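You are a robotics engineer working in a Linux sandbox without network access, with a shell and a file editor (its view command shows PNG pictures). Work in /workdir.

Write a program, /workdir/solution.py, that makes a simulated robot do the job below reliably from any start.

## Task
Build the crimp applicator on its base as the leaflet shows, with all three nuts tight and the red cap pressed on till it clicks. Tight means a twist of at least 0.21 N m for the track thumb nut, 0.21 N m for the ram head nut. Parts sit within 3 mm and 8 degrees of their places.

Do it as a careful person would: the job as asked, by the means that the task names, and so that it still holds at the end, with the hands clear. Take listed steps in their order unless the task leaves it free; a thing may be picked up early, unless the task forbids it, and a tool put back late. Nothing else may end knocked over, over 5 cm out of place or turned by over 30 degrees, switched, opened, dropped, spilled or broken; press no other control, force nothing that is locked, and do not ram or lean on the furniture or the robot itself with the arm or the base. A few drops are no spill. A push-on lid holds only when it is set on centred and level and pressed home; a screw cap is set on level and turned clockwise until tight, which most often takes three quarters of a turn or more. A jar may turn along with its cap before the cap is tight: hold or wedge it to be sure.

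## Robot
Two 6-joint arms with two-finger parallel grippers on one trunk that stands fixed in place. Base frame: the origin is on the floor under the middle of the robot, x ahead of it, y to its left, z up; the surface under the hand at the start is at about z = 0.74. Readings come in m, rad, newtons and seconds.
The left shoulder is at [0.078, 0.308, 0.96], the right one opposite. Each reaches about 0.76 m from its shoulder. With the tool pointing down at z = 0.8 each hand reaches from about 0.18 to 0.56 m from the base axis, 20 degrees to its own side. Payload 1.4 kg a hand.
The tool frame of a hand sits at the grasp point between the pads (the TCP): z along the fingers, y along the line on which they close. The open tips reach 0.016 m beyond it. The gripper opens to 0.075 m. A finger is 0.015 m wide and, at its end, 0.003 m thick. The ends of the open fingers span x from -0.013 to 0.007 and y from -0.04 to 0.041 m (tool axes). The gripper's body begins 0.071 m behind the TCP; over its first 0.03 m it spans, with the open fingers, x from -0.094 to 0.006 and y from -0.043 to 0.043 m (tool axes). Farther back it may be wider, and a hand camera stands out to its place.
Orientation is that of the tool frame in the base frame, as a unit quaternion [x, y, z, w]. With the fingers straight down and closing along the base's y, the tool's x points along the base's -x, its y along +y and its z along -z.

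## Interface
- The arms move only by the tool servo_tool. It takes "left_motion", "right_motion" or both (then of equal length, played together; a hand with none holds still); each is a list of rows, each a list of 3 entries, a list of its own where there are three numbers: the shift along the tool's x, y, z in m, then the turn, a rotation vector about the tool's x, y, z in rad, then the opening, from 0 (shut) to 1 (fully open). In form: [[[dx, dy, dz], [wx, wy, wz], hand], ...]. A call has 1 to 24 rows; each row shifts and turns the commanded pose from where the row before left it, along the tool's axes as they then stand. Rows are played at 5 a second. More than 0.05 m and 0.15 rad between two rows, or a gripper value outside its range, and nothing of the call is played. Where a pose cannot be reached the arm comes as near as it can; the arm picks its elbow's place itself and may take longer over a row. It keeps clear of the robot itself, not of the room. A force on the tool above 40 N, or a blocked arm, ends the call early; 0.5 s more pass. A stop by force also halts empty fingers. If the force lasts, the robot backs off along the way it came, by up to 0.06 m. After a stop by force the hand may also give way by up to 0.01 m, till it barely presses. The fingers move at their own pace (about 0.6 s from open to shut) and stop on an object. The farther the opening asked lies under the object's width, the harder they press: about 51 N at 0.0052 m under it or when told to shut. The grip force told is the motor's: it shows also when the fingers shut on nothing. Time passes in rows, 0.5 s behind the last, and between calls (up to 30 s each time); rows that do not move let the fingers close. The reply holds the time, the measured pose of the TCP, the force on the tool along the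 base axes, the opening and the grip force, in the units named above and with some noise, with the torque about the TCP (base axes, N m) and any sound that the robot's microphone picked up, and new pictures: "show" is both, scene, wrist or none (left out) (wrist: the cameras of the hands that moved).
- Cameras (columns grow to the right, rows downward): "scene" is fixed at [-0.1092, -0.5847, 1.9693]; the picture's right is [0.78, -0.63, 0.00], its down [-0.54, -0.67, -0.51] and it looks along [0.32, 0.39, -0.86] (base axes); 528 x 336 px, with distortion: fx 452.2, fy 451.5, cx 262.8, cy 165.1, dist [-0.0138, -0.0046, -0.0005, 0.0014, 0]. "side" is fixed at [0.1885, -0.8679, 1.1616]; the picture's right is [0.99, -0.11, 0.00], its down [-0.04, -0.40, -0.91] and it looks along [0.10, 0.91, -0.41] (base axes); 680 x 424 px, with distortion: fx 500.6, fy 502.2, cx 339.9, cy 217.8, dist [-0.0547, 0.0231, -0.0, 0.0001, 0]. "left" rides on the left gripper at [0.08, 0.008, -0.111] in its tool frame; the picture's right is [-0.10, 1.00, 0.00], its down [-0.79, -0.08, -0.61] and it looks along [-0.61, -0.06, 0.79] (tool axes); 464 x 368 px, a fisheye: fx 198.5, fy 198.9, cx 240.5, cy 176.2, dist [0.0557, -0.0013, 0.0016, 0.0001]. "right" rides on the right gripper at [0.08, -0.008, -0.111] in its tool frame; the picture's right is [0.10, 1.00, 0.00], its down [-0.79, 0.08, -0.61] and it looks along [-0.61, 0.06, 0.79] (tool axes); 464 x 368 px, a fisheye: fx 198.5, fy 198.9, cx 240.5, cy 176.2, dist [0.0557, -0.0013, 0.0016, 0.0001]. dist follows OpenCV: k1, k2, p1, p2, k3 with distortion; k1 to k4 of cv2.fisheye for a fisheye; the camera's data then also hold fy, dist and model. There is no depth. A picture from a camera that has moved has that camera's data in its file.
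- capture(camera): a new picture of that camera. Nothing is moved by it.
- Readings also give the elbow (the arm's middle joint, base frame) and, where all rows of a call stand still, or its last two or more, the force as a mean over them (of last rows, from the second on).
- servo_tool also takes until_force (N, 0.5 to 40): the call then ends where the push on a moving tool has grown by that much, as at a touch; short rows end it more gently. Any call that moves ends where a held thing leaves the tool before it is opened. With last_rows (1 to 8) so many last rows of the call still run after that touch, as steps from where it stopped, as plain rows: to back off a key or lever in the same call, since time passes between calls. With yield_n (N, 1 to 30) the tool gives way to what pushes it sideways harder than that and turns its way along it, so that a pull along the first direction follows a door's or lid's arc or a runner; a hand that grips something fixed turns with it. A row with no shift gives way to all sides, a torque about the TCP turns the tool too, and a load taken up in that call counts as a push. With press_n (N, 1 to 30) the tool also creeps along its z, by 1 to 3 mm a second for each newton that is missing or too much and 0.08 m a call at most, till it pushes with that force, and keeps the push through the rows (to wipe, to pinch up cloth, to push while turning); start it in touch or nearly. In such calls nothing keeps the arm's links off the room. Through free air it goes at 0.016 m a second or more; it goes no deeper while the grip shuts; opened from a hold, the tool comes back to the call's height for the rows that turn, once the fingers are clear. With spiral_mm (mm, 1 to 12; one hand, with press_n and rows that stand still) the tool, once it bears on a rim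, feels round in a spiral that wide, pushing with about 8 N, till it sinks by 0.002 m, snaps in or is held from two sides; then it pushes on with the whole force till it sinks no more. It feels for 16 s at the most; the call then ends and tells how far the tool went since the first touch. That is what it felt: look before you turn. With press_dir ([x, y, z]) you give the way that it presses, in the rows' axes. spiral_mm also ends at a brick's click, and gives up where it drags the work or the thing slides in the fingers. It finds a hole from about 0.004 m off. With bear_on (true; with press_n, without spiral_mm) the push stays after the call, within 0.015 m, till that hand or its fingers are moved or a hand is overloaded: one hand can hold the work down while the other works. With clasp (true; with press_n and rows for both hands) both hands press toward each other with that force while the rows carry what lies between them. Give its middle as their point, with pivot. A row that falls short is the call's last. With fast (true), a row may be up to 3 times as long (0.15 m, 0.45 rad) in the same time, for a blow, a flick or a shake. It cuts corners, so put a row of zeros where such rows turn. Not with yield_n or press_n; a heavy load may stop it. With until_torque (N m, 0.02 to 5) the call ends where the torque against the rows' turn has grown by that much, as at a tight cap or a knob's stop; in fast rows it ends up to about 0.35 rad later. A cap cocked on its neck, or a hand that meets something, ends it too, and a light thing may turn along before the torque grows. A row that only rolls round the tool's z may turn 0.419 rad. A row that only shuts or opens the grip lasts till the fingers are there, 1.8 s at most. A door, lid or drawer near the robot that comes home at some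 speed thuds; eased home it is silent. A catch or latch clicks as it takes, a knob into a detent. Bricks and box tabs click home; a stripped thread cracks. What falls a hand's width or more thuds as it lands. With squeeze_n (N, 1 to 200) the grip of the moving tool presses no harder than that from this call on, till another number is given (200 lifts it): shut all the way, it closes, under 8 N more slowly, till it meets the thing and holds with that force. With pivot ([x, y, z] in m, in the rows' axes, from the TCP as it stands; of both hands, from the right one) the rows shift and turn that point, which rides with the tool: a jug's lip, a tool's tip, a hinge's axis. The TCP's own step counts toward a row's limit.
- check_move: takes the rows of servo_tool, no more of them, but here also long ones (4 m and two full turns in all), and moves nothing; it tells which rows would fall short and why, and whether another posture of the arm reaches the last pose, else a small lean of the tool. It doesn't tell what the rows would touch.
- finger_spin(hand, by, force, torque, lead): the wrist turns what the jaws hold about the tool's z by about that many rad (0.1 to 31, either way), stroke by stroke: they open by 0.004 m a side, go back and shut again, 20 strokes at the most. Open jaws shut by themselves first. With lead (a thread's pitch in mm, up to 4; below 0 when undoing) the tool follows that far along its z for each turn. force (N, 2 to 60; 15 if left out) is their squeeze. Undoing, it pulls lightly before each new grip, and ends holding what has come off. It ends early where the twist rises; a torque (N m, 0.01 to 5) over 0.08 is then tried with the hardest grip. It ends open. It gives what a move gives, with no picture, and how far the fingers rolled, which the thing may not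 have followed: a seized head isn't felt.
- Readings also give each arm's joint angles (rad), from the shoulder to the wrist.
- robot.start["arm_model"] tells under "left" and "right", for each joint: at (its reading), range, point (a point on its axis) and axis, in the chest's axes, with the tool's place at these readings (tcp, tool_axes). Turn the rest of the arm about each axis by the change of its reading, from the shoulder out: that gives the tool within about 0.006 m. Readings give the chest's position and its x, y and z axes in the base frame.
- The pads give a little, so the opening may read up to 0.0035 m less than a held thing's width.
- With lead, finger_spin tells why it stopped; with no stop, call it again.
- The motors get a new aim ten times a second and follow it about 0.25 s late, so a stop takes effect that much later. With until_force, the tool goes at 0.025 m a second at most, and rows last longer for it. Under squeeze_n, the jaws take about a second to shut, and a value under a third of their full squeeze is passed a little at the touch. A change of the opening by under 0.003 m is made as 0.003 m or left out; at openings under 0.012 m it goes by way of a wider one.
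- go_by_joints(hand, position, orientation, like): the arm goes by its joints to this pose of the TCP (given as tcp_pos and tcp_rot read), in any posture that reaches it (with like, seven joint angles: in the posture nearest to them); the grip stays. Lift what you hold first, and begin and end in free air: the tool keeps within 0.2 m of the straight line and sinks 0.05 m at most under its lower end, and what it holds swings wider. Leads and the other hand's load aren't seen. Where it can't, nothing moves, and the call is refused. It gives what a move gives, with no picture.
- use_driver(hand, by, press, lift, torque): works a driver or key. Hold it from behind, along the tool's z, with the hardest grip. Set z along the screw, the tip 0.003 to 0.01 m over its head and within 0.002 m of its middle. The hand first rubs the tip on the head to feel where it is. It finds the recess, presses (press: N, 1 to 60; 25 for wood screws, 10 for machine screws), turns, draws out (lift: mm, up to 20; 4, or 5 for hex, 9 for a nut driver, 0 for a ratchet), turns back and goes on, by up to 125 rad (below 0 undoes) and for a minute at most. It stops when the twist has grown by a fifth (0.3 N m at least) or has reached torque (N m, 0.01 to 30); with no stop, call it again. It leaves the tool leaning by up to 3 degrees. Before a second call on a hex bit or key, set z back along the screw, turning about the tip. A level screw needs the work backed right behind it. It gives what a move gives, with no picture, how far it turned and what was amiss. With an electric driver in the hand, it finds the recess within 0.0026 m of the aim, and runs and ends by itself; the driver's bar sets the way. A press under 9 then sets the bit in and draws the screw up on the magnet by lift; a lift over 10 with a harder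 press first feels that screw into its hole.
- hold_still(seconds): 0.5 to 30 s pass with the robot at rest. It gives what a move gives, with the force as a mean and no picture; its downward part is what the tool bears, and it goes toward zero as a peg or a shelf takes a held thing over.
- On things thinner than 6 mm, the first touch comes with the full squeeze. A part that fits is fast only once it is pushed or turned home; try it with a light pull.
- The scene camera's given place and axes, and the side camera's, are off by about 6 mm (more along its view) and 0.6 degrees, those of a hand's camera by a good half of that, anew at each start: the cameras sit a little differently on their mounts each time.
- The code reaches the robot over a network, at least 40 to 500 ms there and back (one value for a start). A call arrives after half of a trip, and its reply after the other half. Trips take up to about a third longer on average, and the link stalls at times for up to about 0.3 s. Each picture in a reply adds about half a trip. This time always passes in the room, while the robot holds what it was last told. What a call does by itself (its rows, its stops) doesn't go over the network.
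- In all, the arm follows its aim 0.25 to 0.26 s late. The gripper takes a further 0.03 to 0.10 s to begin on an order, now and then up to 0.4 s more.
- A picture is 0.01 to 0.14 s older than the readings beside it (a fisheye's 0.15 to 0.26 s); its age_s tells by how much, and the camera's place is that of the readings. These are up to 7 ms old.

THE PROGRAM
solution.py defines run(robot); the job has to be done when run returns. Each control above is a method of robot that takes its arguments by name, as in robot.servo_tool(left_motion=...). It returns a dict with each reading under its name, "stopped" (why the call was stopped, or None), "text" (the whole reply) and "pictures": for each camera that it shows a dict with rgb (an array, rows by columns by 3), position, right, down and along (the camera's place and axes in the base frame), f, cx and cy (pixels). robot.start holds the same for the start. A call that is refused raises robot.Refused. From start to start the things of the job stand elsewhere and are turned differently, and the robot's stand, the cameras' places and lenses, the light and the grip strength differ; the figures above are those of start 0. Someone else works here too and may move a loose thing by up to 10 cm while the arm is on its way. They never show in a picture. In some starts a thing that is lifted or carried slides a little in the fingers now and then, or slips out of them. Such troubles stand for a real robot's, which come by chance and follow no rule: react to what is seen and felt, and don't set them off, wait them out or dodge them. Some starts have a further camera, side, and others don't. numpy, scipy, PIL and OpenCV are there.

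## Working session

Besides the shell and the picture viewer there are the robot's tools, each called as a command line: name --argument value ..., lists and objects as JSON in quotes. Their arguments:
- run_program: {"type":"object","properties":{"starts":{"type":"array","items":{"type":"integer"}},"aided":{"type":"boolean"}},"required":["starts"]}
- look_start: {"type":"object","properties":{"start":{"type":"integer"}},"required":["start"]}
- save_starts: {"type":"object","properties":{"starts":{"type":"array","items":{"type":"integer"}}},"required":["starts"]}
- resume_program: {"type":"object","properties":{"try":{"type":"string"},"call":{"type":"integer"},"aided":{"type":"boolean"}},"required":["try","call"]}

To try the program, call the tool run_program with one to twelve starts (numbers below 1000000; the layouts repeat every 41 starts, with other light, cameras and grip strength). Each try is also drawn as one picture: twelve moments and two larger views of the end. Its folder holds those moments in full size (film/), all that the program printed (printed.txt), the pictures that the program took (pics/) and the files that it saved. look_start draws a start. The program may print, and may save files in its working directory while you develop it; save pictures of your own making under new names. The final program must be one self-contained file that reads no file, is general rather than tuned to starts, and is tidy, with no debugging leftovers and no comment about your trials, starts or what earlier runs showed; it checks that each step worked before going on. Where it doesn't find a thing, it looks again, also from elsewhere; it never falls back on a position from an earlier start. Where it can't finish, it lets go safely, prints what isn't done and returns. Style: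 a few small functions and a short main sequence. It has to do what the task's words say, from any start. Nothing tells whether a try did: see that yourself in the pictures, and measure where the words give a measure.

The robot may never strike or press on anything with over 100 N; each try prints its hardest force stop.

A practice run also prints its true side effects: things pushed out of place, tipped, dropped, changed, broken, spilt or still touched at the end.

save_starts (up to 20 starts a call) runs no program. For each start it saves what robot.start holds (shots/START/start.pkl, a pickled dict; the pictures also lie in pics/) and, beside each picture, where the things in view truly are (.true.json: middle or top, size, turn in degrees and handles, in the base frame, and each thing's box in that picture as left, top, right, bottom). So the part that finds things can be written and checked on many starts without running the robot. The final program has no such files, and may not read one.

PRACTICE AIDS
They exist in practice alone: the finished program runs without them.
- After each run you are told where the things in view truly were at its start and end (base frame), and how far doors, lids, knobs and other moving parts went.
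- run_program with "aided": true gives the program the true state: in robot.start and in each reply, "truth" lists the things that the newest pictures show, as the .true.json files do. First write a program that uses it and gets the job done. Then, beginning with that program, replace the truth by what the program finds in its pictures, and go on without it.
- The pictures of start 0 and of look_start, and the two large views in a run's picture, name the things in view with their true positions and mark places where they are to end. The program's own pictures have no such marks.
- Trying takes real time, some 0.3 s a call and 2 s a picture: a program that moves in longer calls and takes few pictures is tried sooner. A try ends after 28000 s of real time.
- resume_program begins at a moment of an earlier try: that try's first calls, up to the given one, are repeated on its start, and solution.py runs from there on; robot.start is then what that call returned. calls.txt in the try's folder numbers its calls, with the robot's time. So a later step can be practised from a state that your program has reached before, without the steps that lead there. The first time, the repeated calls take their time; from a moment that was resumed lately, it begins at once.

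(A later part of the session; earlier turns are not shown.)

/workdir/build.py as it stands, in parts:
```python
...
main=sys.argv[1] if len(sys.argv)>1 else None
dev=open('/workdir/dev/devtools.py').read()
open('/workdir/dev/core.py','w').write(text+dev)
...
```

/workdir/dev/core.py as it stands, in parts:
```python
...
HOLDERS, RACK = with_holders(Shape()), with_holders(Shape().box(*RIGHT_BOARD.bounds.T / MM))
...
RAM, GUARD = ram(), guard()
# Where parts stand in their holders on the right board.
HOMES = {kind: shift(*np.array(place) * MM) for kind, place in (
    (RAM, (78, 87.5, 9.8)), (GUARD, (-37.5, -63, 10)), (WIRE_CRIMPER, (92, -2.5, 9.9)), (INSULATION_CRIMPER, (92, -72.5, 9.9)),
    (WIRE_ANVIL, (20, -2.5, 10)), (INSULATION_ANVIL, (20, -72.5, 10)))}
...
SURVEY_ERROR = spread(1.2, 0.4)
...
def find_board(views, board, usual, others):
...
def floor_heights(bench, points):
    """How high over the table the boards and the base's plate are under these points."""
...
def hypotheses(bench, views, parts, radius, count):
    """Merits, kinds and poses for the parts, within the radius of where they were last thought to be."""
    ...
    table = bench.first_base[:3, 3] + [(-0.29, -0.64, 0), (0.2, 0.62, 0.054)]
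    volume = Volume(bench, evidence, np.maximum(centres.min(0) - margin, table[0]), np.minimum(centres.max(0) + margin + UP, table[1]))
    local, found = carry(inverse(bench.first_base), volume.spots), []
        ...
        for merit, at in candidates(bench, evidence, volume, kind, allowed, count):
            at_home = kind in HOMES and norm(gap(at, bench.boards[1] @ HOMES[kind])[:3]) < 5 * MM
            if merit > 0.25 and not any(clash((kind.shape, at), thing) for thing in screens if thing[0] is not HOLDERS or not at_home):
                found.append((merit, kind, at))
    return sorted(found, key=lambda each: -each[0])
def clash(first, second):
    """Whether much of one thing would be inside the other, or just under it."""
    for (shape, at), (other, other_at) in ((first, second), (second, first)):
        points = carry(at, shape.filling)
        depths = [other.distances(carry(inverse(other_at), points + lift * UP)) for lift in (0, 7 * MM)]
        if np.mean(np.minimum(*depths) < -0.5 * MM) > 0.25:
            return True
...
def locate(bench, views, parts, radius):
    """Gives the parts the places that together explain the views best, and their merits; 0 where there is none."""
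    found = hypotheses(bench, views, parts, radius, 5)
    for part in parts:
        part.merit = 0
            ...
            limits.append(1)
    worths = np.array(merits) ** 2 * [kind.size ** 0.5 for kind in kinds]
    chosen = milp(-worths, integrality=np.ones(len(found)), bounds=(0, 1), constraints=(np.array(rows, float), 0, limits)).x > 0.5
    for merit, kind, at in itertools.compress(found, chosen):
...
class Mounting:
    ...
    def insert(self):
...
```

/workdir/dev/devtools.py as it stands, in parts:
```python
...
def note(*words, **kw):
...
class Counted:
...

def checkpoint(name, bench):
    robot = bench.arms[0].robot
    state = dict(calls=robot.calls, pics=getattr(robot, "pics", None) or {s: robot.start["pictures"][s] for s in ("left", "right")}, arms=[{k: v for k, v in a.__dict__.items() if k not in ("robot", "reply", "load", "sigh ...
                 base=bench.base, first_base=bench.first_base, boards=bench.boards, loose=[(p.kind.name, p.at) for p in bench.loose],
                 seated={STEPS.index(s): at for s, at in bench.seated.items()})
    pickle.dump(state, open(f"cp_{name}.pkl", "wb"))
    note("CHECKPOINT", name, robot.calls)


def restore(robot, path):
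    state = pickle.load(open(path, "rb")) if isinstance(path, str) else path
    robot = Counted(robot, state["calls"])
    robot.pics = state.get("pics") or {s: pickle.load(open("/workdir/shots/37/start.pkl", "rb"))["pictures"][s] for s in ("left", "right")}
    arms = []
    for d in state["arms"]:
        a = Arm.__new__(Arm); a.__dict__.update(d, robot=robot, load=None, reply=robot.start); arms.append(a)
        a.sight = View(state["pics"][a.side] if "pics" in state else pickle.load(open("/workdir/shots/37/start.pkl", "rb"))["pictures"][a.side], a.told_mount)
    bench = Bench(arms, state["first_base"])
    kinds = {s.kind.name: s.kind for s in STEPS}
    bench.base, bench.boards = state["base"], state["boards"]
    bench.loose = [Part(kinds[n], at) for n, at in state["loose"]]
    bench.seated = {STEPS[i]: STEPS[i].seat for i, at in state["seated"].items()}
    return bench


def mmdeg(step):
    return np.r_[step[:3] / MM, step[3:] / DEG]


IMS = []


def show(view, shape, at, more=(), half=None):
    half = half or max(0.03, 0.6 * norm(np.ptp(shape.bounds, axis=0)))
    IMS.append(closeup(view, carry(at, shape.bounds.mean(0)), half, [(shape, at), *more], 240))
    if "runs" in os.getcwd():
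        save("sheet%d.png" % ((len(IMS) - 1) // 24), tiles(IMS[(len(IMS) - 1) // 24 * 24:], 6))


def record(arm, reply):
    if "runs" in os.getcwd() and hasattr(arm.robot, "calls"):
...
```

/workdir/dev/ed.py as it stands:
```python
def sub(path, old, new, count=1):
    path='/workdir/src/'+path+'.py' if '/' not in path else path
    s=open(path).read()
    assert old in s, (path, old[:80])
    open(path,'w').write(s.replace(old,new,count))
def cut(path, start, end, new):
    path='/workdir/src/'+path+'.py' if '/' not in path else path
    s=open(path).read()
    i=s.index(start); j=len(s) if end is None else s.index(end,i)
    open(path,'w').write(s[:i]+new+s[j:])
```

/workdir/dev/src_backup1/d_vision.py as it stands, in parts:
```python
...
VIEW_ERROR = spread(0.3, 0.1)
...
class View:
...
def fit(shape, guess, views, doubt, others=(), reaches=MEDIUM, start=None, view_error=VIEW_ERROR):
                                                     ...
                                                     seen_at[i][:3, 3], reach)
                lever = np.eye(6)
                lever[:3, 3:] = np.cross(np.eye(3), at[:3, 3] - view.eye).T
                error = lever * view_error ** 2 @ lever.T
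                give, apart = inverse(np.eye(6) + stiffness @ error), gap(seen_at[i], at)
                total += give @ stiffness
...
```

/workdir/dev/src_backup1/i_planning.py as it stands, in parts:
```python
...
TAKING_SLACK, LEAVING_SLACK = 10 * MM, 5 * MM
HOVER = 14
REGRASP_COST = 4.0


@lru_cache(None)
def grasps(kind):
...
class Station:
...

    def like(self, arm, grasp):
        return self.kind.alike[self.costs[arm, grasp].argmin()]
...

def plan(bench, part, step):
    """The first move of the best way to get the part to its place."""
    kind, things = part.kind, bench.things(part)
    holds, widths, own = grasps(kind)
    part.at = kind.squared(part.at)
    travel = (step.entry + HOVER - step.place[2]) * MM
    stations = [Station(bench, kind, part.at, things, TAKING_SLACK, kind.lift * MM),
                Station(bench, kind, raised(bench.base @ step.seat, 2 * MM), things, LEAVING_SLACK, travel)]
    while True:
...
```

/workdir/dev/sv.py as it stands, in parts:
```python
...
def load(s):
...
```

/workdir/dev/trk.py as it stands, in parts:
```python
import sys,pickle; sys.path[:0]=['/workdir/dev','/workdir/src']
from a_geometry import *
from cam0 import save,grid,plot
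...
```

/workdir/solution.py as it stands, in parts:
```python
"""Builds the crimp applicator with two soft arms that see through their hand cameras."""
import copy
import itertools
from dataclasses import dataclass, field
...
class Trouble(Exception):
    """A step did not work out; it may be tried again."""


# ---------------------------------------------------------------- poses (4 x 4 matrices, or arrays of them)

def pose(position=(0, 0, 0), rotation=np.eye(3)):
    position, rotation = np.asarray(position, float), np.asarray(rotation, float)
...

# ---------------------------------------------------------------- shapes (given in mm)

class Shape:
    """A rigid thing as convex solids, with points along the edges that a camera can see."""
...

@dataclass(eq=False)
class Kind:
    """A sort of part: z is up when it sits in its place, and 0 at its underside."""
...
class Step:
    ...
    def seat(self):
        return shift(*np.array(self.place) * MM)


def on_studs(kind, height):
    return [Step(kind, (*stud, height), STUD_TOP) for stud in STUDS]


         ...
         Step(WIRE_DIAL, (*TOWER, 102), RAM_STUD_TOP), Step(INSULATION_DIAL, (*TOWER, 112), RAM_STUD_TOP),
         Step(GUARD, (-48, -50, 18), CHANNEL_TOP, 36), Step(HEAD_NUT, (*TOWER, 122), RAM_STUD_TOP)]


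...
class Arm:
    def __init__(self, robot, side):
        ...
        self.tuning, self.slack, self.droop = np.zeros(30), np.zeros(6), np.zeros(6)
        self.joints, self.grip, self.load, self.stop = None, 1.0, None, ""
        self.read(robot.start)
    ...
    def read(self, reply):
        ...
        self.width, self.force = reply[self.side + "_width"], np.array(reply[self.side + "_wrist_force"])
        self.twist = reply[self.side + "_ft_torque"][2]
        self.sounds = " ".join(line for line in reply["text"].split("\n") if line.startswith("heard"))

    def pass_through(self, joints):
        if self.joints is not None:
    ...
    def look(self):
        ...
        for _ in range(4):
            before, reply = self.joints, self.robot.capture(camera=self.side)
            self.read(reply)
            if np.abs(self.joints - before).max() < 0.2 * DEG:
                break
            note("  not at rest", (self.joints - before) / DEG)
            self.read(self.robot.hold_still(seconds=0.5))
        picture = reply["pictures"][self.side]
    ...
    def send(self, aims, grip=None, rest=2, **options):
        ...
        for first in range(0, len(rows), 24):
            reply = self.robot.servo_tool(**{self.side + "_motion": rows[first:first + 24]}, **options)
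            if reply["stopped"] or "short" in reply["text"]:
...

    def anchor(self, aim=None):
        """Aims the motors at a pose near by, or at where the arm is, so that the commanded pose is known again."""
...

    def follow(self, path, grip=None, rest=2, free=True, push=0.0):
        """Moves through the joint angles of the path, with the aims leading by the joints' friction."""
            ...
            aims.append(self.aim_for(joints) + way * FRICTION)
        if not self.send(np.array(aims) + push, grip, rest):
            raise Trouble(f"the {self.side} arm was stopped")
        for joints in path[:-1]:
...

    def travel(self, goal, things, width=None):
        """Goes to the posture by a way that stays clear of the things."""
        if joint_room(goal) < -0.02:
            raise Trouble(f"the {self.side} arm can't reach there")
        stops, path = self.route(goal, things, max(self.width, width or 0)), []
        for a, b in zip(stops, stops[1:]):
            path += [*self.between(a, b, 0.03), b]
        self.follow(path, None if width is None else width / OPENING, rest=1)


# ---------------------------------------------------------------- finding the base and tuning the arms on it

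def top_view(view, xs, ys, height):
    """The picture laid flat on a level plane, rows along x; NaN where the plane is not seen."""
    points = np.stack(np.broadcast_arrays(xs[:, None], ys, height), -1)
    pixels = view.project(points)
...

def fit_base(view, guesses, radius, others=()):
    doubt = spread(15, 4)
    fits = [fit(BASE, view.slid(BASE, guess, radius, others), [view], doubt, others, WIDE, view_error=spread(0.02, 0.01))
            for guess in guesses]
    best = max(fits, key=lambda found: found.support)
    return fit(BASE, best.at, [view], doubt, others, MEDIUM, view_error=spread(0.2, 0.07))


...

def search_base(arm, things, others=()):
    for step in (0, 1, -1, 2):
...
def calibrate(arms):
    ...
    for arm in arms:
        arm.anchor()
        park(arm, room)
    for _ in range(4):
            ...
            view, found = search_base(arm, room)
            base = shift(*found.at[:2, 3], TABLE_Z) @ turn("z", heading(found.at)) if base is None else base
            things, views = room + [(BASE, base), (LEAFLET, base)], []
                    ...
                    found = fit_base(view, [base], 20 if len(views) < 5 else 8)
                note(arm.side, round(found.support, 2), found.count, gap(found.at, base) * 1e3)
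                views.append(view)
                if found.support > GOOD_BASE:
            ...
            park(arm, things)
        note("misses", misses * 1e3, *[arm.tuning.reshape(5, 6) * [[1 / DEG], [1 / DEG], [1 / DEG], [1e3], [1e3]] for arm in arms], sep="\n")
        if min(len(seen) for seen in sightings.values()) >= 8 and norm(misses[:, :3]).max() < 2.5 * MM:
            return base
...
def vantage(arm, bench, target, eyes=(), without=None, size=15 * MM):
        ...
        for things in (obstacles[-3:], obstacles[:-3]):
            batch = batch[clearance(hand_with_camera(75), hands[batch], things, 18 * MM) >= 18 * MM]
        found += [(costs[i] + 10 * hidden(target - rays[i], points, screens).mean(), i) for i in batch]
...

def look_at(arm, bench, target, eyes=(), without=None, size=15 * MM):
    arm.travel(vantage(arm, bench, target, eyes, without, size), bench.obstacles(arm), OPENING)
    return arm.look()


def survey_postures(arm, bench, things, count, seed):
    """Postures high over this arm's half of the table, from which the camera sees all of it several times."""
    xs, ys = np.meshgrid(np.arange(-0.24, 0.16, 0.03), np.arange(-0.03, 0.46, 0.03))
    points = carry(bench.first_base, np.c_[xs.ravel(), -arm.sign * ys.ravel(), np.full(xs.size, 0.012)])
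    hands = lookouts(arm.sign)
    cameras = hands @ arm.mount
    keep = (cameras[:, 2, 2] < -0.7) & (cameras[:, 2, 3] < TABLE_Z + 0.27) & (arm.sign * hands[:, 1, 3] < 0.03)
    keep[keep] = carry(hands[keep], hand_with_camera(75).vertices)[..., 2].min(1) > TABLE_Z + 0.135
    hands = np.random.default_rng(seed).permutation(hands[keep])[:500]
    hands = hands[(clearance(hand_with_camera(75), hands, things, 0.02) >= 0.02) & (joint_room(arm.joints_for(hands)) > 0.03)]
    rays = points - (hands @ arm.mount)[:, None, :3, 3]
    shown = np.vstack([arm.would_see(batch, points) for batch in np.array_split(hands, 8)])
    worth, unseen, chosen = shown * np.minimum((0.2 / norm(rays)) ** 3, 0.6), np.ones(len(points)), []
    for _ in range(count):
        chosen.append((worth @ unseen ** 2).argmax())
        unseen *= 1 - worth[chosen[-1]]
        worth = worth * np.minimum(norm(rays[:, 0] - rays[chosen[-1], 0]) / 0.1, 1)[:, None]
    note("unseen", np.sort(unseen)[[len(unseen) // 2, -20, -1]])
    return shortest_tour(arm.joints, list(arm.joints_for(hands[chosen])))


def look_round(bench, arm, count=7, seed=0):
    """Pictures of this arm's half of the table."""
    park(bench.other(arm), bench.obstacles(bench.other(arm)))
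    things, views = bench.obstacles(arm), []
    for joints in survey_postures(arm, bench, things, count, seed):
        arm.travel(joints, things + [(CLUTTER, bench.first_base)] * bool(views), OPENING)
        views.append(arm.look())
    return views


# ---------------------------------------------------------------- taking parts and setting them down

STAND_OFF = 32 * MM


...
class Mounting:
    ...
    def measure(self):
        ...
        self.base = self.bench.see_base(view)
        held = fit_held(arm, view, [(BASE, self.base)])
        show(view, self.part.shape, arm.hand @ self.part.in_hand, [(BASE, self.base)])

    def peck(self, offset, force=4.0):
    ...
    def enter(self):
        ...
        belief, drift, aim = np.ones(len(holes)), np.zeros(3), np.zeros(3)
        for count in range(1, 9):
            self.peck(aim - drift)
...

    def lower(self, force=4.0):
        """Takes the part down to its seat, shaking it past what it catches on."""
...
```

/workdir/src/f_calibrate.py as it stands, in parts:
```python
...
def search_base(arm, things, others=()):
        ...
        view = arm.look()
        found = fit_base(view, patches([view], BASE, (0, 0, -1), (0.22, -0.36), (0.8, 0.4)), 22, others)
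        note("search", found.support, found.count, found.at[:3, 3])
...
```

View /workdir/v/a.png

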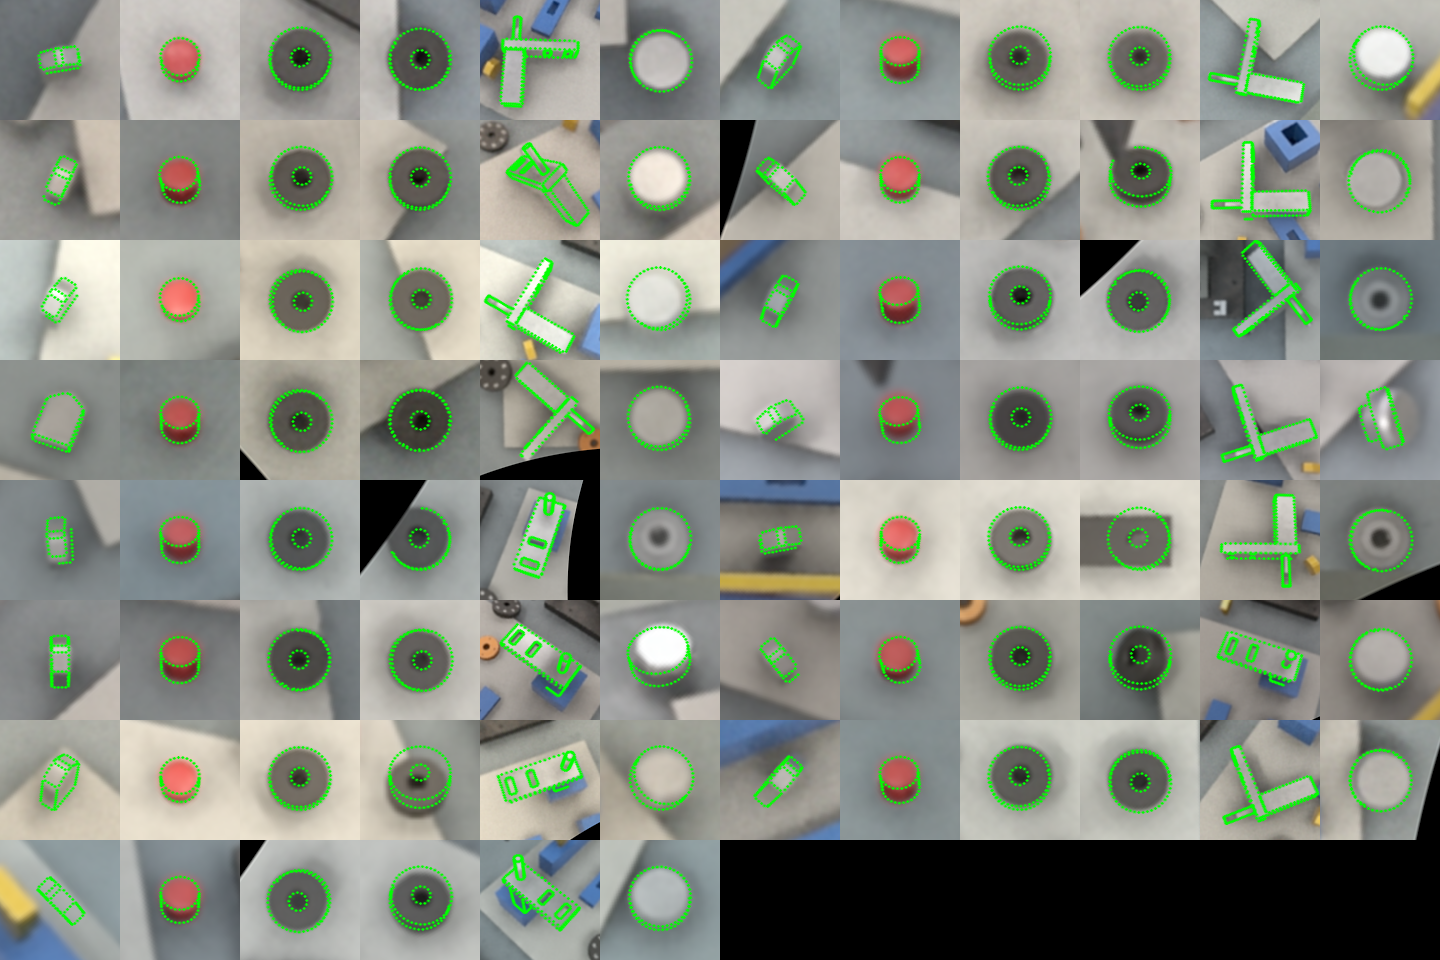

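```bash
cd /workdir/dev; top -bn1 | head -12; cat > /tmp/p.py <<'E'
import sys; sys.path.insert(0,'/workdir/dev')
from t19 import *
import cProfile,pstats
cProfile.run('print(one(9)[0])','/tmp/prof')
pstats.Stats('/tmp/prof').sort_stats('cumtime').print_stats(22)
E
python /tmp/p.py | cut -c1-150 | tail -32
```

```text
top - 19:08:06 up  3:13,  0 users,  load average: 2.05, 1.96, 1.24
Tasks: 80 total, 1 running, 79 sleep, 0 d-sleep, 0 stopped, 0 zombie
%Cpu(s):  0.0 us,  0.0 sy,  0.0 ni,100.0 id,  0.0 wa,  0.0 hi,  0.0 si,  0.0 st 
MiB Mem :   3984.7 total,   3357.9 free,    350.1 used,    502.7 buff/cache     
MiB Swap:      0.0 total,      0.0 free,      0.0 used.   3634.6 avail Mem 

  PID USER      PR  NI    VIRT    RES    SHR S  %CPU  %MEM     TIME+ COMMAND
    1 root      10 -10   67292  15276  10072 S   0.0   0.4   0:36.17 process_a+
    2 root      20   0       0      0      0 S   0.0   0.0   0:00.00 kthreadd
    3 root      20   0       0      0      0 S   0.0   0.0   0:00.00 pool_work+
    4 root       0 -20       0      0      0 I   0.0   0.0   0:00.00 kworker/R+
    5 root       0 -20       0      0      0 I   0.0   0.0   0:00.00 kworker/R+
Sun Dec 27 19:08:27 2026    /tmp/prof

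         2256381 function calls (2256122 primitive calls) in 20.349 seconds

   Ordered by: cumulative time
   List reduced from 412 to 22 due to restriction <22>

   ncalls  tottime  percall  cumtime  percall filename:lineno(function)
        2    0.059    0.029   18.319    9.160 /workdir/dev/core.py:1336(hypotheses)
       17    0.004    0.000   10.826    0.637 /workdir/dev/core.py:1323(candidates)
     1363    0.210    0.000    8.450    0.006 /workdir/dev/core.py:1242(merits)
       31    0.285    0.009    8.007    0.258 /workdir/dev/core.py:1287(rough_poses)
     4089    4.695    0.001    6.831    0.002 /workdir/dev/core.py:1238(read)
        8    1.729    0.216    6.370    0.796 /workdir/dev/core.py:1216(__init__)
   141748    2.467    0.000    2.467    0.000 {method 'reduce' of 'numpy.ufunc' objects}
      150    0.077    0.001    2.400    0.016 /workdir/dev/core.py:1307(polished)
     1591    0.385    0.000    1.984    0.001 /workdir/dev/core.py:1208(weigh)
     7079    0.006    0.000    1.898    0.000 {method 'clip' of 'numpy.ndarray' objects}
    16288    1.776    0.000    1.801    0.000 /workdir/dev/core.py:59(carry)
     3255    1.257    0.000    1.383    0.000 /workdir/dev/core.py:573(project)
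    44144    0.038    0.000    1.330    0.000 /workdir/dev/core.py:80(norm)
       28    0.422    0.015    1.317    0.047 /workdir/dev/core.py:1195(__init__)
        1    0.000    0.000    1.237    1.237 /workdir/dev/t18.py:3(prep)
     5221    0.017    0.000    1.205    0.000 /workdir/dev/core.py:545(sample)
     5227    1.126    0.000    1.126    0.000 {remap}
```

```bash
cd /workdir; cat dev/x7.py | head -70; for r in 027 028 029 030 031; do echo == $r; grep -v "^ *[0-9]* *\(base\|part\|peck\)" runs/${r}_start37/log.txt | cut -c1-170 | tail -22; done; cat dev/t9.py | head -60
```

```text
def run(robot):
    bench = restore(robot, "/workdir/runs/016_start37/cp_3.pkl")
    robot = bench.arms[0].robot
    step = STEPS[4]
    part = [p for p in bench.loose if p.kind is step.kind][0]
    arm, m = pick(bench, part, step, 4)
    spin = part.kind.alike[m]
    def hand_for(base, height):
        return base @ shift(z=(height - step.place[2]) * MM) @ step.seat @ spin @ inverse(part.in_hand)
    arm.travel(arm.joints_for(hand_for(bench.base, step.entry + 22)), bench.obstacles(arm))
    arm.glide(hand_for(bench.base, step.entry + 10), pace=5 * MM)
    base = measure(bench, arm, part)
    point = (inverse(spin) if False else part.in_hand @ inverse(spin))[:3, 3]
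    rng = np.random.default_rng(0)
    SH = np.array([0, 1, 0, 0, 0, 0])
    target = carry(hand_for(base, step.entry), point)
    def arc_miss():
        pts = carry(arm.hand_at(arm.joints + np.array([0, 0.01])[:, None] * SH, arm.slack), point[None])[:, 0]
        return pts[0] + (pts[1] - pts[0]) * (target[2] - pts[0, 2]) / (pts[1, 2] - pts[0, 2]) - target, pts[0, 2] - target[2]
    for n in range(26):
        off = np.r_[rng.uniform(-2.2, 2.2, 2) * MM, 0] * (n > 5)
        q = arm.joints_for(pose(off) @ hand_for(base, step.entry))
        q = arm.joints_for(pose(off) @ hand_for(base, step.entry) @ inverse(arm.hand_at(q, 1.0)) @ arm.hand_at(q))
        up = q - 0.7 * DEG * SH
        t0 = time.time()
        arm.send(up + arm.droop + FRICTION * np.array([-2.5, -2.5, -0.5, 1, 1, 0])[:, None], rest=0)
        arm.pass_through(up - DEG)
        arm.read(arm.reply)
        err = arm.joints - up
        arm.droop = arm.droop - err * (0.8 if n == 0 else 0.4)
        pre, height = arc_miss()
        arm.send(q + arm.droop + SH * (FRICTION[1] + np.array([-0.5, 0, 0.4, 0.8])[:, None] * DEG), rest=1)
        arm.read(arm.reply)
        post = carry(arm.hand, point) - target
        note("err", err / DEG, "miss-off", (pre - off)[:2] / MM, "h %.1f" % (height / MM), "pre", pre[:2] / MM, "post", post / MM, "IN" if post[2] < -2.5 * MM else "", "%.1f" % (time.time() - t0))
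        if post[2] < -1 * MM:
            arm.send([arm.joints_for(hand_for(base, step.entry + 5)) + arm.droop - SH * FRICTION], rest=0)
    measure(bench, arm, part)
    save("sheet.png", tiles(IMS, 6))
== 027
 175   turned [ -0.31   0.16 -19.79] h -3.9 F [ 1.1 -1.2  1.5] 0.08 
 180   seen 0.5686328700502709 [-0.31 -0.16  6.57  1.96 -2.17  0.02] back at [   0.75    0.09 -160.43] h -2.3
 187   turned [  1.46  -0.   127.38] h -3.5 F [ 1.1 -0.6  5.2] 0.05 
 191   turned [ 0.79 -2.14 53.75] h -3.8 F [ 2. -2.  2.] 0.05 
 196   turned [ -1.98  -1.34 -19.89] h -4.0 F [-0.6  0.7  1.9] 0.04 
 201   seen 0.36035839818447735 [-0.32 -0.15  4.84  1.78 -1.99  0.04] back at [   0.48    0.54 -160.55] h -2.7
 206   turned [  2.16   0.04 127.54] h -3.6 F [ 0.7 -1.3  3.3] 0.08 
 210   turned [ 0.96 -2.63 53.73] h -3.9 F [ 1.2 -0.9  2.4] 0.04 
 213   turned [ -2.04  -1.13 -19.82] h -4.0 F [ 1.4 -0.8  1.7] 0.07 
 219   seen 0.28448725406022607 [-0.28 -0.12  4.18 -0.08 -1.15  0.02] back at [   0.58    0.32 -160.39] h -2.4
 225   turned [  2.42  -0.12 127.44] h -3.5 F [-0.9 -0.1  2.4] 0.03 
 230   turned [ 1.01 -3.03 53.71] h -4.0 F [-0.1  0.6  1.6] 0.0 
 234   turned [ -2.62  -1.45 -19.98] h -4.2 F [ 1.3 -1.6  3.1] 0.06 
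 240   seen 0.24348133403012134 [-0.22 -0.05  5.23  0.49 -1.9  -0.01] back at [   0.3     1.15 -160.24] h -2.3
 247   turned [  2.69   0.2  127.6 ] h -3.4 F [-2.2  1.1  3.3] 0.06 
 251   turned [ 1.5  -2.77 53.93] h -3.4 F [ 3.4 -2.6  2.5] 0.05 
 255   turned [ -2.53  -1.68 -19.67] h -3.9 F [ 1.1 -1.6  3.8] 0.02 
 260   seen 0.22653157088484305 [-0.21 -0.04  5.34  0.99 -2.32 -0.01] back at [   1.11    0.67 -160.49] h -2.1
 267   turned [  2.23   0.2  127.45] h -3.1 F [-2.3  1.2  2.6] 0.06 
 271   turned [ 0.99 -3.01 53.82] h -3.3 F [ 2.8 -1.8  2.1] 0.04 
 275   turned [ -2.32  -1.39 -20.1 ] h -3.7 F [ 1.7 -2.3  2.8] 0.07 
 281   seen 0.19593184895132448 [-0.22  0.03  6.97  0.18 -1.99 -0.  ] back at [   0.63    0.78 -160.13] h -2.4
== 028
  46    23 None False 621.9 [ -0.54  -0.76 -19.8 ] h -5.3 F [ 3.4 -1.4  0.7] T 0.07 w 26.5 6.4 
  52    23 None False 628.4 [ -0.22  -1.01 -19.54] h -5.3 F [ 2.1 -0.8  1.8] T 0.05 w 26.5 9.5 
  59    23 None False 635.0 [ -0.07  -0.3  -19.42] h -6.2 F [ 2.  -1.5  2.8] T 0.07 w 26.5 10.4 
  66    23 None False 641.6 [  0.64   0.16 -19.71] h -6.4 F [ 4.  -3.1  1.4] T 0.07 w 26.5 10.3 
  72    23 None False 648.2 [ -0.1   -0.41 -19.65] h -8.0 F [ 2.8 -0.3  1.5] T 0.07 w 26.5 10.7 
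  78    23 None False 654.9 [  1.61   0.89 -19.53] h -8.0 F [ 4.4 -1.6  0.8] T 0.07 w 26.5 10.9 
  85    23 None False 661.5 [  0.62  -0.47 -19.61] h -9.2 F [ 0.5 -0.2  1.1] T 0.05 w 26.5 10.8 
  92    23 None False 668.1 [  1.54   0.43 -19.65] h -9.5 F [ 2.8 -1.6  1.9] T 0.02 w 26.5 10.7 
  98    23 None False 674.5 [  1.01   0.24 -19.74] h -9.9 F [ 1.9 -1.3  2. ] T 0.01 w 26.5 10.6 
 104    23 None False 682.1 [  0.2   -0.07 -19.06] h -11.4 F [ 2.2 -1.6  1.1] T 0.12 w 27.3 11.0 
 109    23 None False 688.8 [ -3.    -2.29 -19.18] h -15.0 F [-0.6 -0.1  0.3] T 0.1 w 27.3 7.8 
 113    23 None False 695.0 [ -1.75  -1.61 -19.02] h -14.7 F [ 2.8 -2.2  0.3] T 0.15 w 27.0 8.0 
 118    23 None False 701.6 [  4.22   2.23 -18.98] h -14.0 F [ 3.8 -1.3  0.2] T 0.03 w 27.0 7.9 
 123    23 None False 708.2 [ -1.46  -0.8  -19.46] h -15.2 F [-1.2  1.   0.6] T 0.02 w 27.0 7.9 
 128    23 None False 714.9 [ -2.03  -1.76 -19.25] h -15.4 F [ 2.4 -2.   0.4] T 0.06 w 27.0 8.3 
 133    23 None False 721.6 [ -3.19  -2.14 -19.42] h -15.5 F [-1.3  1.   0. ] T 0.01 w 27.0 8.0 
 137    23 None False 728.1 [ -1.98  -1.58 -19.3 ] h -15.8 F [-0.2  0.5 -0.2] T 0.07 w 27.0 8.5 
 142    23 None False 734.7 [ -4.03  -2.94 -19.36] h -15.6 F [ 0.3 -1.3  0.6] T 0.02 w 27.0 8.9 
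 147    23 None False 741.7 [ -4.47  -3.21 -19.53] h -16.0 F [ 1.6 -1.9  0.6] T 0.02 w 26.8 8.0 
 152    23 None False 748.1 [  1.06  -0.7  -19.13] h -14.9 F [ 4.2 -0.6 -0.1] T 0.05 w 27.3 9.8 
 157    23 None False 754.7 [ -3.11  -2.5  -19.23] h -16.6 F [-0.6  1.1  1.6] T 0.06 w 27.3 8.7 
 162    23 stopped in row 18 (left hand): the held thing left the tool; the commanded pose is now the measured one False 761.5 [-27.86   9.78  96.99] h -7.7 F [0.5 0.5 1.
== 029
 112    22 stopped in row 19 (left hand): the torque grew by the amount asked; the commanded pose is now the measured one False 693.7 [ 2.42 -2.02 88.88] h -7.7 F [ 0.2 -
 114 squeeze 40 torque 0.3
 116    6 None False 697.6 [  1.49   0.5  143.33] h -9.0 F [ 0.6 -0.8  1.8] T -0.03 w 26.8 34.0 
 120    22 stopped in row 8 (left hand): the torque grew by the amount asked; the commanded pose is now the measured one False 700.6 [  3.5   -0.57 124.28] h -8.9 F [ 1.6
 121 squeeze 40 torque 0.4
 123    4 None False 704.4 [  1.61   0.5  143.03] h -8.8 F [ 2.3 -0.8 -0.2] T 0.0 w 26.8 34.1 
 130    22 stopped in row 10 (left hand): the torque grew by the amount asked; the commanded pose is now the measured one False 708.6 [  3.06  -1.01 118.65] h -9.3 F [ 0.
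 131 squeeze 200 torque 0.4
 133    5 None False 711.9 [  1.86   0.58 142.96] h -9.5 F [ 2.8 -1.3  0.6] T -0.01 w 26.8 55.6 
 135    22 stopped in row 3 (left hand): the torque grew by the amount asked; the commanded pose is now the measured one False 713.3 [  1.64  -0.24 141.47] h -9.4 F [ 1.8
 136 squeeze 200 torque 0.5
 138    4 None False 716.3 [  1.21   0.5  143.15] h -9.6 F [ 2.7 -1.4 -0.2] T -0.04 w 26.8 56.0 
 144    22 stopped in row 11 (left hand): the torque grew by the amount asked; the commanded pose is now the measured one False 720.2 [  3.15  -0.93 116.71] h -9.9 F [-0.
 145 squeeze 200 torque 0.7
 148    5 None False 723.4 [  1.36   0.51 142.93] h -8.5 F [ 2.6 -1.4  0.4] T 0.02 w 26.5 56.0 
 158    22 stopped in row 22 (left hand): the held thing left the tool; the commanded pose is now the measured one False 731.0 [ 14.76 -14.74  75.21] h -9.3 F [0.6 0.  0.
 159 squeeze 200 torque 1.0
 161    6 None False 734.7 [  1.38   0.57 143.12] h -9.3 F [ 2.1 -2.   0.6] T 0.05 w 25.7 56.4 
 170    22 None False 741.1 [ 1.06 -2.1  75.06] h -10.0 F [-4.   2.3 -0.9] T 0.1 w 26.0 56.0 
 170 squeeze 200 torque 1.5
 172    6 None False 743.3 [  0.7    0.15 143.13] h -10.5 F [ 1.9 -1.3  0. ] T -0.04 w 25.7 56.1 
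 180    22 None False 749.9 [ 1.72 -2.22 75.31] h -10.7 F [ 2.5 -1.3  0.9] T 0.0 w 26.0 55.7 
== 030
   0 TROUBLE no direct plan
   0 insulation anvil right cost 2.7213067868755885 pinch 0 depth 1 tilt 0.0
  12   fit 0.5347526647910723 154 [-0.65 -0.62  2.48  0.29 -0.12  0.51]
  14   shut [-1.36 -0.27 -1.25 -0.03  0.61 -0.1 ] width 7.3 8.0 56.2
  25   lower [-1.05 -0.26  0.2 ] h 0.9 F [-1.6 -1.   4.6] 
  29 CHECKPOINT 2 304
  30 ram right cost 1.5999359458408287 pinch 4 depth 2 tilt -22.5
  38   fit 0.5667755601337694 326 [ 1.66 -0.11  2.2  -0.17 -1.38 -0.08]
  41   shut [ 0.38 -2.15  0.73  0.11 -0.06 -0.07] width 7.3 7.5 56.2
  43 TROUBLE the right arm can't reach there
== 031
 147   fit 0.5759764424259683 151 [ 2.51 -1.6   2.38 -0.88 -0.7  -0.43]
 148   shut [ 0.53 -0.7   1.14  0.22 -0.25  0.08] width 9.1 of 10.0
 151   lifted [-0.3   0.76 54.97  0.05  0.38  0.09] [-0.3  0.6 -2.2]
 163   lower [-10.77 -21.38  -0.68] h 13.3 F [-2.2 -3.   8.9] 
 165   lower [-12.43 -19.53  -0.57] h 13.3 F [ 0.1 -2.8 12.1] 
 169   lower [-12.32 -19.65  -0.72] h 11.8 F [-2.5 -3.6 13.2] 
 175   lower [-11.75 -20.14  -0.74] h 12.2 F [-0.9 -3.  17.3] 
 178 CHECKPOINT 14 391
 178 plan insulation crimper 2.6 [('right', 1, 1, -7.5, [0.45, -0.04, 0.78], [0.0, 0.0, 1.0])]
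 183   fit 0.4306093610539252 142 [ 1.81 -0.12  3.83  1.1   0.02 -0.68]
 185   shut [ 1.88 -0.11  0.42  0.01 -0.25  0.16] width 25.2 of 26.0
 188   lifted [ 0.67  1.45 56.71  0.26  0.11  0.26] [-0.5 -0.1 -1.3]
 208   lower [ 1.22  0.77 -0.63] h 10.2 F [-1.7 -1.1  9. ] 
 211   lower [ 0.82  1.64 -0.42] h 9.6 F [ 1.3  0.7 11.1] 
 214   lower [ 0.42  1.48 -0.42] h 9.2 F [-1.  -1.2 12. ] 
 219   lower [ 0.63  1.04 -0.43] h 8.9 F [ 1.8  0.1 14.8] 
 222 CHECKPOINT 15 415
 222 plan wire dial 0.7 [('right', 0, 2, -22.5, [0.51, -0.05, 0.83], [0.0, 0.0, 1.0])]
 228   fit 0.5043700140068682 242 [-1.9  -1.08 -0.31  0.57  0.22  0.17]
 231   shut [ 0.34 -1.8   4.02 -0.22 -0.01 -0.23] width 41.1 of 41.7
 233   lifted [-2.13 -0.78 33.13 -0.16  0.43  0.06] [ 0.9  0.1 -1.5]
 346 TROUBLE the wire dial does not go in
import sys; sys.path.insert(0,'/workdir/dev')
from core import *
import core
class R: start={}; Refused=Exception
bench=restore(R,"/workdir/runs/016_start37/cp_start.pkl")
for step in STEPS:
    part=[p for p in bench.loose if p.kind is step.kind][0]
    t=time.time()
    try: plan(bench,part,step)
    except Trouble as e: print(e)
    print("     %.1f"%(time.time()-t))
    bench.loose.remove(part); bench.seated[step]=step.seat
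```

```bash
cd /workdir/dev; python - <<'E'
from ed import *
# ---- geometry
sub('a_geometry','''    """A step did not work out; it may be tried again."""
''','''    """A step did not work out; it may be tried again."""


class Surprise(Trouble):
    """Things are not where they were seen last."""
''')
sub('a_geometry','''

# ---------------------------------------------------------------- shapes''','''

def swayed(at, frame, spreads):
    """The steps that a pose takes when the frame to which it is fixed strays along and about each of its axes."""
    lever = np.eye(6)
    lever[:3, 3:] = np.cross(np.eye(3), at[:3, 3] - frame[:3, 3]).T
    return lever @ np.kron(np.eye(2), frame[:3, :3]) * spreads


# ---------------------------------------------------------------- shapes''')
# ---- vision
sub('d_vision','''                lever = np.eye(6)
                lever[:3, 3:] = np.cross(np.eye(3), at[:3, 3] - view.eye).T
                error = lever * view_error ** 2 @ lever.T
''','''                steps = swayed(at, view.at, view_error)
                error = steps @ steps.T
''')
open('/workdir/src/d_vision.py','a').write('''

def best_fit(shape, guess, views, steps, others, tries=6, view_error=VIEW_ERROR):
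    """The best of several fits that start round about the guess, which may be off by the given steps."""
    prior, starts = inverse(steps @ steps.T), np.random.default_rng(0).normal(size=(tries, 6)) @ steps.T
    starts[0] = 0
    fits = [fit(shape, guess, views, prior, others, MEDIUM, nudged(guess, start), view_error) for start in starts]
    return max(fits, key=lambda found: found.support - 0.004 * gap(found.at, guess) @ prior @ gap(found.at, guess))
''')
# ---- arm
sub('e_arm','''self.joints, self.grip, self.load, self.stop = None, 1.0, None, ""''','''self.joints, self.grip, self.load, self.stop, self.heard = None, 1.0, None, "", ""''')
sub('e_arm','''        self.twist = reply[self.side + "_ft_torque"][2]
        self.sounds = " ".join(line for line in reply["text"].split("\\n") if line.startswith("heard"))
''','''
    def call(self, tool, **arguments):
        try:
            reply = getattr(self.robot, tool)(**arguments)
        except self.robot.Refused as refusal:
            raise Trouble(f"the {self.side} arm refused a move: {refusal}") from None
        self.heard += " ".join(line for line in reply["text"].split("\\n") if line.startswith("heard"))
        if "heard" in reply["text"]:
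            note("  ", [line for line in reply["text"].split("\\n") if "heard" in line])
        return reply
''')
sub('e_arm','self.robot.capture(camera=self.side)','self.call("capture", camera=self.side)')
sub('e_arm','self.robot.hold_still(seconds=0.5)','self.call("hold_still", seconds=0.5)')
sub('e_arm','self.robot.servo_tool(**{','self.call("servo_tool", **{')
sub('e_arm','''                self.read(reply)
                self.anchor()
                self.stop = reply["stopped"] or ""
''','''                self.read(reply)
                self.aim, self.stop = forward(self.sign, self.joints), reply["stopped"] or ""
                self.anchor(forward(self.sign, self.aim_for(self.joints)))
''')
cut('e_arm','    def anchor(','    def follow(','''    def anchor(self, aim):
        """Aims the motors at a pose near by, so that the commanded pose is known exactly."""
        like = np.insert(self.joints * [self.sign, 1, 1, 1, self.sign, self.sign] + [0, 0, 0, 0, np.pi / 2, 0], 2, 0)
        with contextlib.suppress(Trouble):
            self.read(self.call("go_by_joints", hand=self.side, position=aim[:3, 3].tolist(), like=like.tolist(),
                                orientation=Rotation.from_matrix(aim[:3, :3]).as_quat().tolist()))
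            self.aim = aim

''')
sub('a_geometry','import copy\n','import contextlib\nimport copy\n')
sub('e_arm','''grip, rest):
            raise Trouble(f"the {self.side} arm was stopped")''','''grip, rest):
            raise Surprise(f"the {self.side} arm was stopped")''')
sub('e_arm','''    def travel(self, goal, things, width=None):
        """Goes to the posture by a way that stays clear of the things."""
        if joint_room(goal) < -0.02:
            raise Trouble(f"the {self.side} arm can't reach there")
        stops, path = self.route(goal, things, max(self.width, width or 0)), []
        for a, b in zip(stops, stops[1:]):
            path += [*self.between(a, b, 0.03), b]
        self.follow(path, None if width is None else width / OPENING, rest=1)
''','''    def travel(self, goal, things, width=None):
        """Goes to the posture by a way that stays clear of the things, and opens to the width as it arrives."""
        if joint_room(goal) < -0.02:
            raise Trouble(f"the {self.side} arm can't reach there")
        if width and width < self.width - 3 * MM:
            self.open_to(width, rest=1)
        stops, path = self.route(goal, things, self.width), []
        for a, b in zip(stops, stops[1:]):
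            path += [*self.between(a, b, 0.03), b]
        grips = np.full(len(path), self.grip)
        if width and width > self.width + 3 * MM:
            cramped = np.flatnonzero(self.bulk(np.array(path[:-2] or path), things, width) < 10 * MM)
            grips[min(cramped.max(initial=-1) + 2, len(path) - 1):] = width / OPENING
        self.follow(path, grips, rest=1)
''')
sub('e_arm','''            note("  not at rest", (self.joints - before) / DEG)
''','''            note("  not at rest", (self.joints - before) / DEG)
''')
sub('e_arm','''            before, reply = self.joints, self.call("capture", camera=self.side)
            self.read(reply)
            if np.abs(self.joints - before).max() < 0.2 * DEG:''','''            before, width, reply = self.joints, self.width, self.call("capture", camera=self.side)
            self.read(reply)
            if np.abs(self.joints - before).max() < 0.2 * DEG and abs(self.width - width) < 8 * MM:''')
# ---- calibration
sub('f_calibrate','''def fit_base(view, guesses, radius, others=()):
    doubt = spread(15, 4)
    fits = [fit(BASE, view.slid(BASE, guess, radius, others), [view], doubt, others, WIDE, view_error=spread(0.02, 0.01))
            for guess in guesses]
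    best = max(fits, key=lambda found: found.support)
    return fit(BASE, best.at, [view], doubt, others, MEDIUM, view_error=spread(0.2, 0.07))
''','''def fit_base(view, guesses, radius, seated=()):
    """The base's pose near one of the guesses, with the parts of the given steps on it."""
    def screens(at):
        return [(step.kind.shape, at @ step.seat) for step in seated]

    doubt = spread(15, 4)
    starts = [view.slid(BASE, guess, radius, screens(guess)) for guess in guesses]
    fits = [fit(BASE, start, [view], doubt, screens(start), WIDE, view_error=spread(0.02, 0.01)) for start in starts]
    best = max(fits, key=lambda found: found.support)
    return fit(BASE, best.at, [view], doubt, screens(best.at), MEDIUM, view_error=spread(0.2, 0.07))


def on_table(at):
    return shift(*at[:2, 3], TABLE_Z) @ turn("z", heading(at))
''')
sub('f_calibrate','def search_base(arm, things, others=()):','def search_base(arm, things, seated=(), guesses=()):')
sub('f_calibrate','''patches([view], BASE, (0, 0, -1), (0.22, -0.36), (0.8, 0.4)), 22, others)''','''[*guesses, *patches([view], BASE, (0, 0, -1), (0.22, -0.36), (0.8, 0.4))], 22, seated)''')
sub('f_calibrate','''shift(*found.at[:2, 3], TABLE_Z) @ turn("z", heading(found.at)) if base is None''','on_table(found.at) if base is None')
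sub('f_calibrate','        arm.anchor()\n','        arm.anchor(arm.aim)\n')
sub('f_calibrate','''        note("misses"''','''        for _ in range(2):
            if norm(misses[:, :3]).max() > 2.5 * MM:
                arm, number = [(arm, i) for arm in arms for i in range(len(sightings[arm]))][norm(misses[:, :3]).argmax()]
                note("outlier", arm.side, number, norm(misses[:, :3]).max())
                del sightings[arm][number]
                base, misses = tune(sightings, fingers, base)
        note("misses"''')
sub('f_calibrate','''note("misses", misses * 1e3, *[arm.tuning.reshape(5, 6) * [[1 / DEG], [1 / DEG], [1 / DEG], [1e3], [1e3]] for arm in arms], sep="\\n")''','''note("misses", norm(misses[:, :3]) * 1e3)''')
sub('f_calibrate','''                note(arm.side, round(found.support, 2), found.count, gap(found.at, base) * 1e3)
''','''                note(arm.side, round(found.support, 2), found.count, gap(found.at, base) * 1e3) if found.support < 0.35 else None
''')
# ---- finding
sub('h_finding','''np.maximum(centres.min(0) - margin, table[0])''','''np.maximum(centres.min(0) - margin - UP, table[0])''')
sub('h_finding','''            at_home = kind in HOMES and norm(gap(at, bench.boards[1] @ HOMES[kind])[:3]) < 5 * MM
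            if merit > 0.25 and not any(clash((kind.shape, at), thing) for thing in screens if thing[0] is not HOLDERS or not at_home):
''','''            others = [thing for thing in screens if thing[0] is not HOLDERS or not bench.at_home(kind, at)]
            if merit > 0.25 and not any(clash((kind.shape, at), thing) for thing in others):
''')
sub('h_finding','''    """Whether much of one thing would be inside the other, or just under it."""
''','''    """Whether much of one thing would be inside the other, or just over or under it."""
''')
sub('h_finding','''        depths = [other.distances(carry(inverse(other_at), points + lift * UP)) for lift in (0, 7 * MM)]
        if np.mean(np.minimum(*depths) < -0.5 * MM) > 0.25:''','''        depths = [other.distances(carry(inverse(other_at), points + lift * MM * UP)) for lift in ((0,) if other is BASE else (-7, 0, 7))]
        if np.mean(np.min(depths, 0) < -0.5 * MM) > 0.25:''')
sub('h_finding','''    worths = np.array(merits) ** 2 * [kind.size ** 0.5 for kind in kinds]
''','''    worths = np.array([merit ** 2 * kind.size ** 0.5 * 0.3 ** bench.times_missed(kind, at) for merit, kind, at in found])
''')
E
cat > /workdir/src/g_bench.py <<'E'


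# ---------------------------------------------------------------- what is known of the bench

@dataclass(eq=False)
class Part:
    kind: Kind
    at: np.ndarray              # where it lies loose, or lay last
    merit: float = 0.0          # how well the pictures showed it there; 0 while its place is not known
    level: bool = True          # whether it lies in one of its ways, and does not lean on something
    in_hand: np.ndarray = None  # where it is in the hand that holds it

    @property
    def shape(self):
        return self.kind.shape

    @property
    def centre(self):
        return self.kind.centre(self.at)


class Bench:
    def __init__(self, arms, base):
        self.arms, self.base, self.first_base = arms, base, base
        self.boards = [base @ LEFT_PLACE, base @ RIGHT_PLACE]
        self.loose = [Part(step.kind, self.boards[step.kind not in LEFT_KINDS]) for step in STEPS]
        self.seated, self.misses, self.stale = [], [], True

    def floor(self):
        return [(TABLE, shift(z=TABLE_Z)), (LEFT_BOARD, self.boards[0]), (RIGHT_BOARD, self.boards[1])]

    def applicator(self, without=None):
        return [(BASE, self.base)] + [(step.kind.shape, self.base @ step.seat) for step in self.seated if step is not without]

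    def lying(self, without=()):
        """The loose parts whose places are known."""
        return [(part.shape, part.at) for part in self.loose if part.merit and part not in without]

    def things(self, without=None):
        """Everything that stands on the table and the boards."""
        fixed = [(TRUNK, np.eye(4)), (LEAFLET, self.first_base), (NEIGHBOURS, self.first_base), (HOLDERS, self.boards[1])]
        return fixed + self.applicator(without) + self.lying([without])

    def other(self, arm):
        return self.arms[arm is self.arms[0]]

    def obstacles(self, arm):
        return self.floor() + self.things() + self.other(arm).zones()

    def at_home(self, kind, at):
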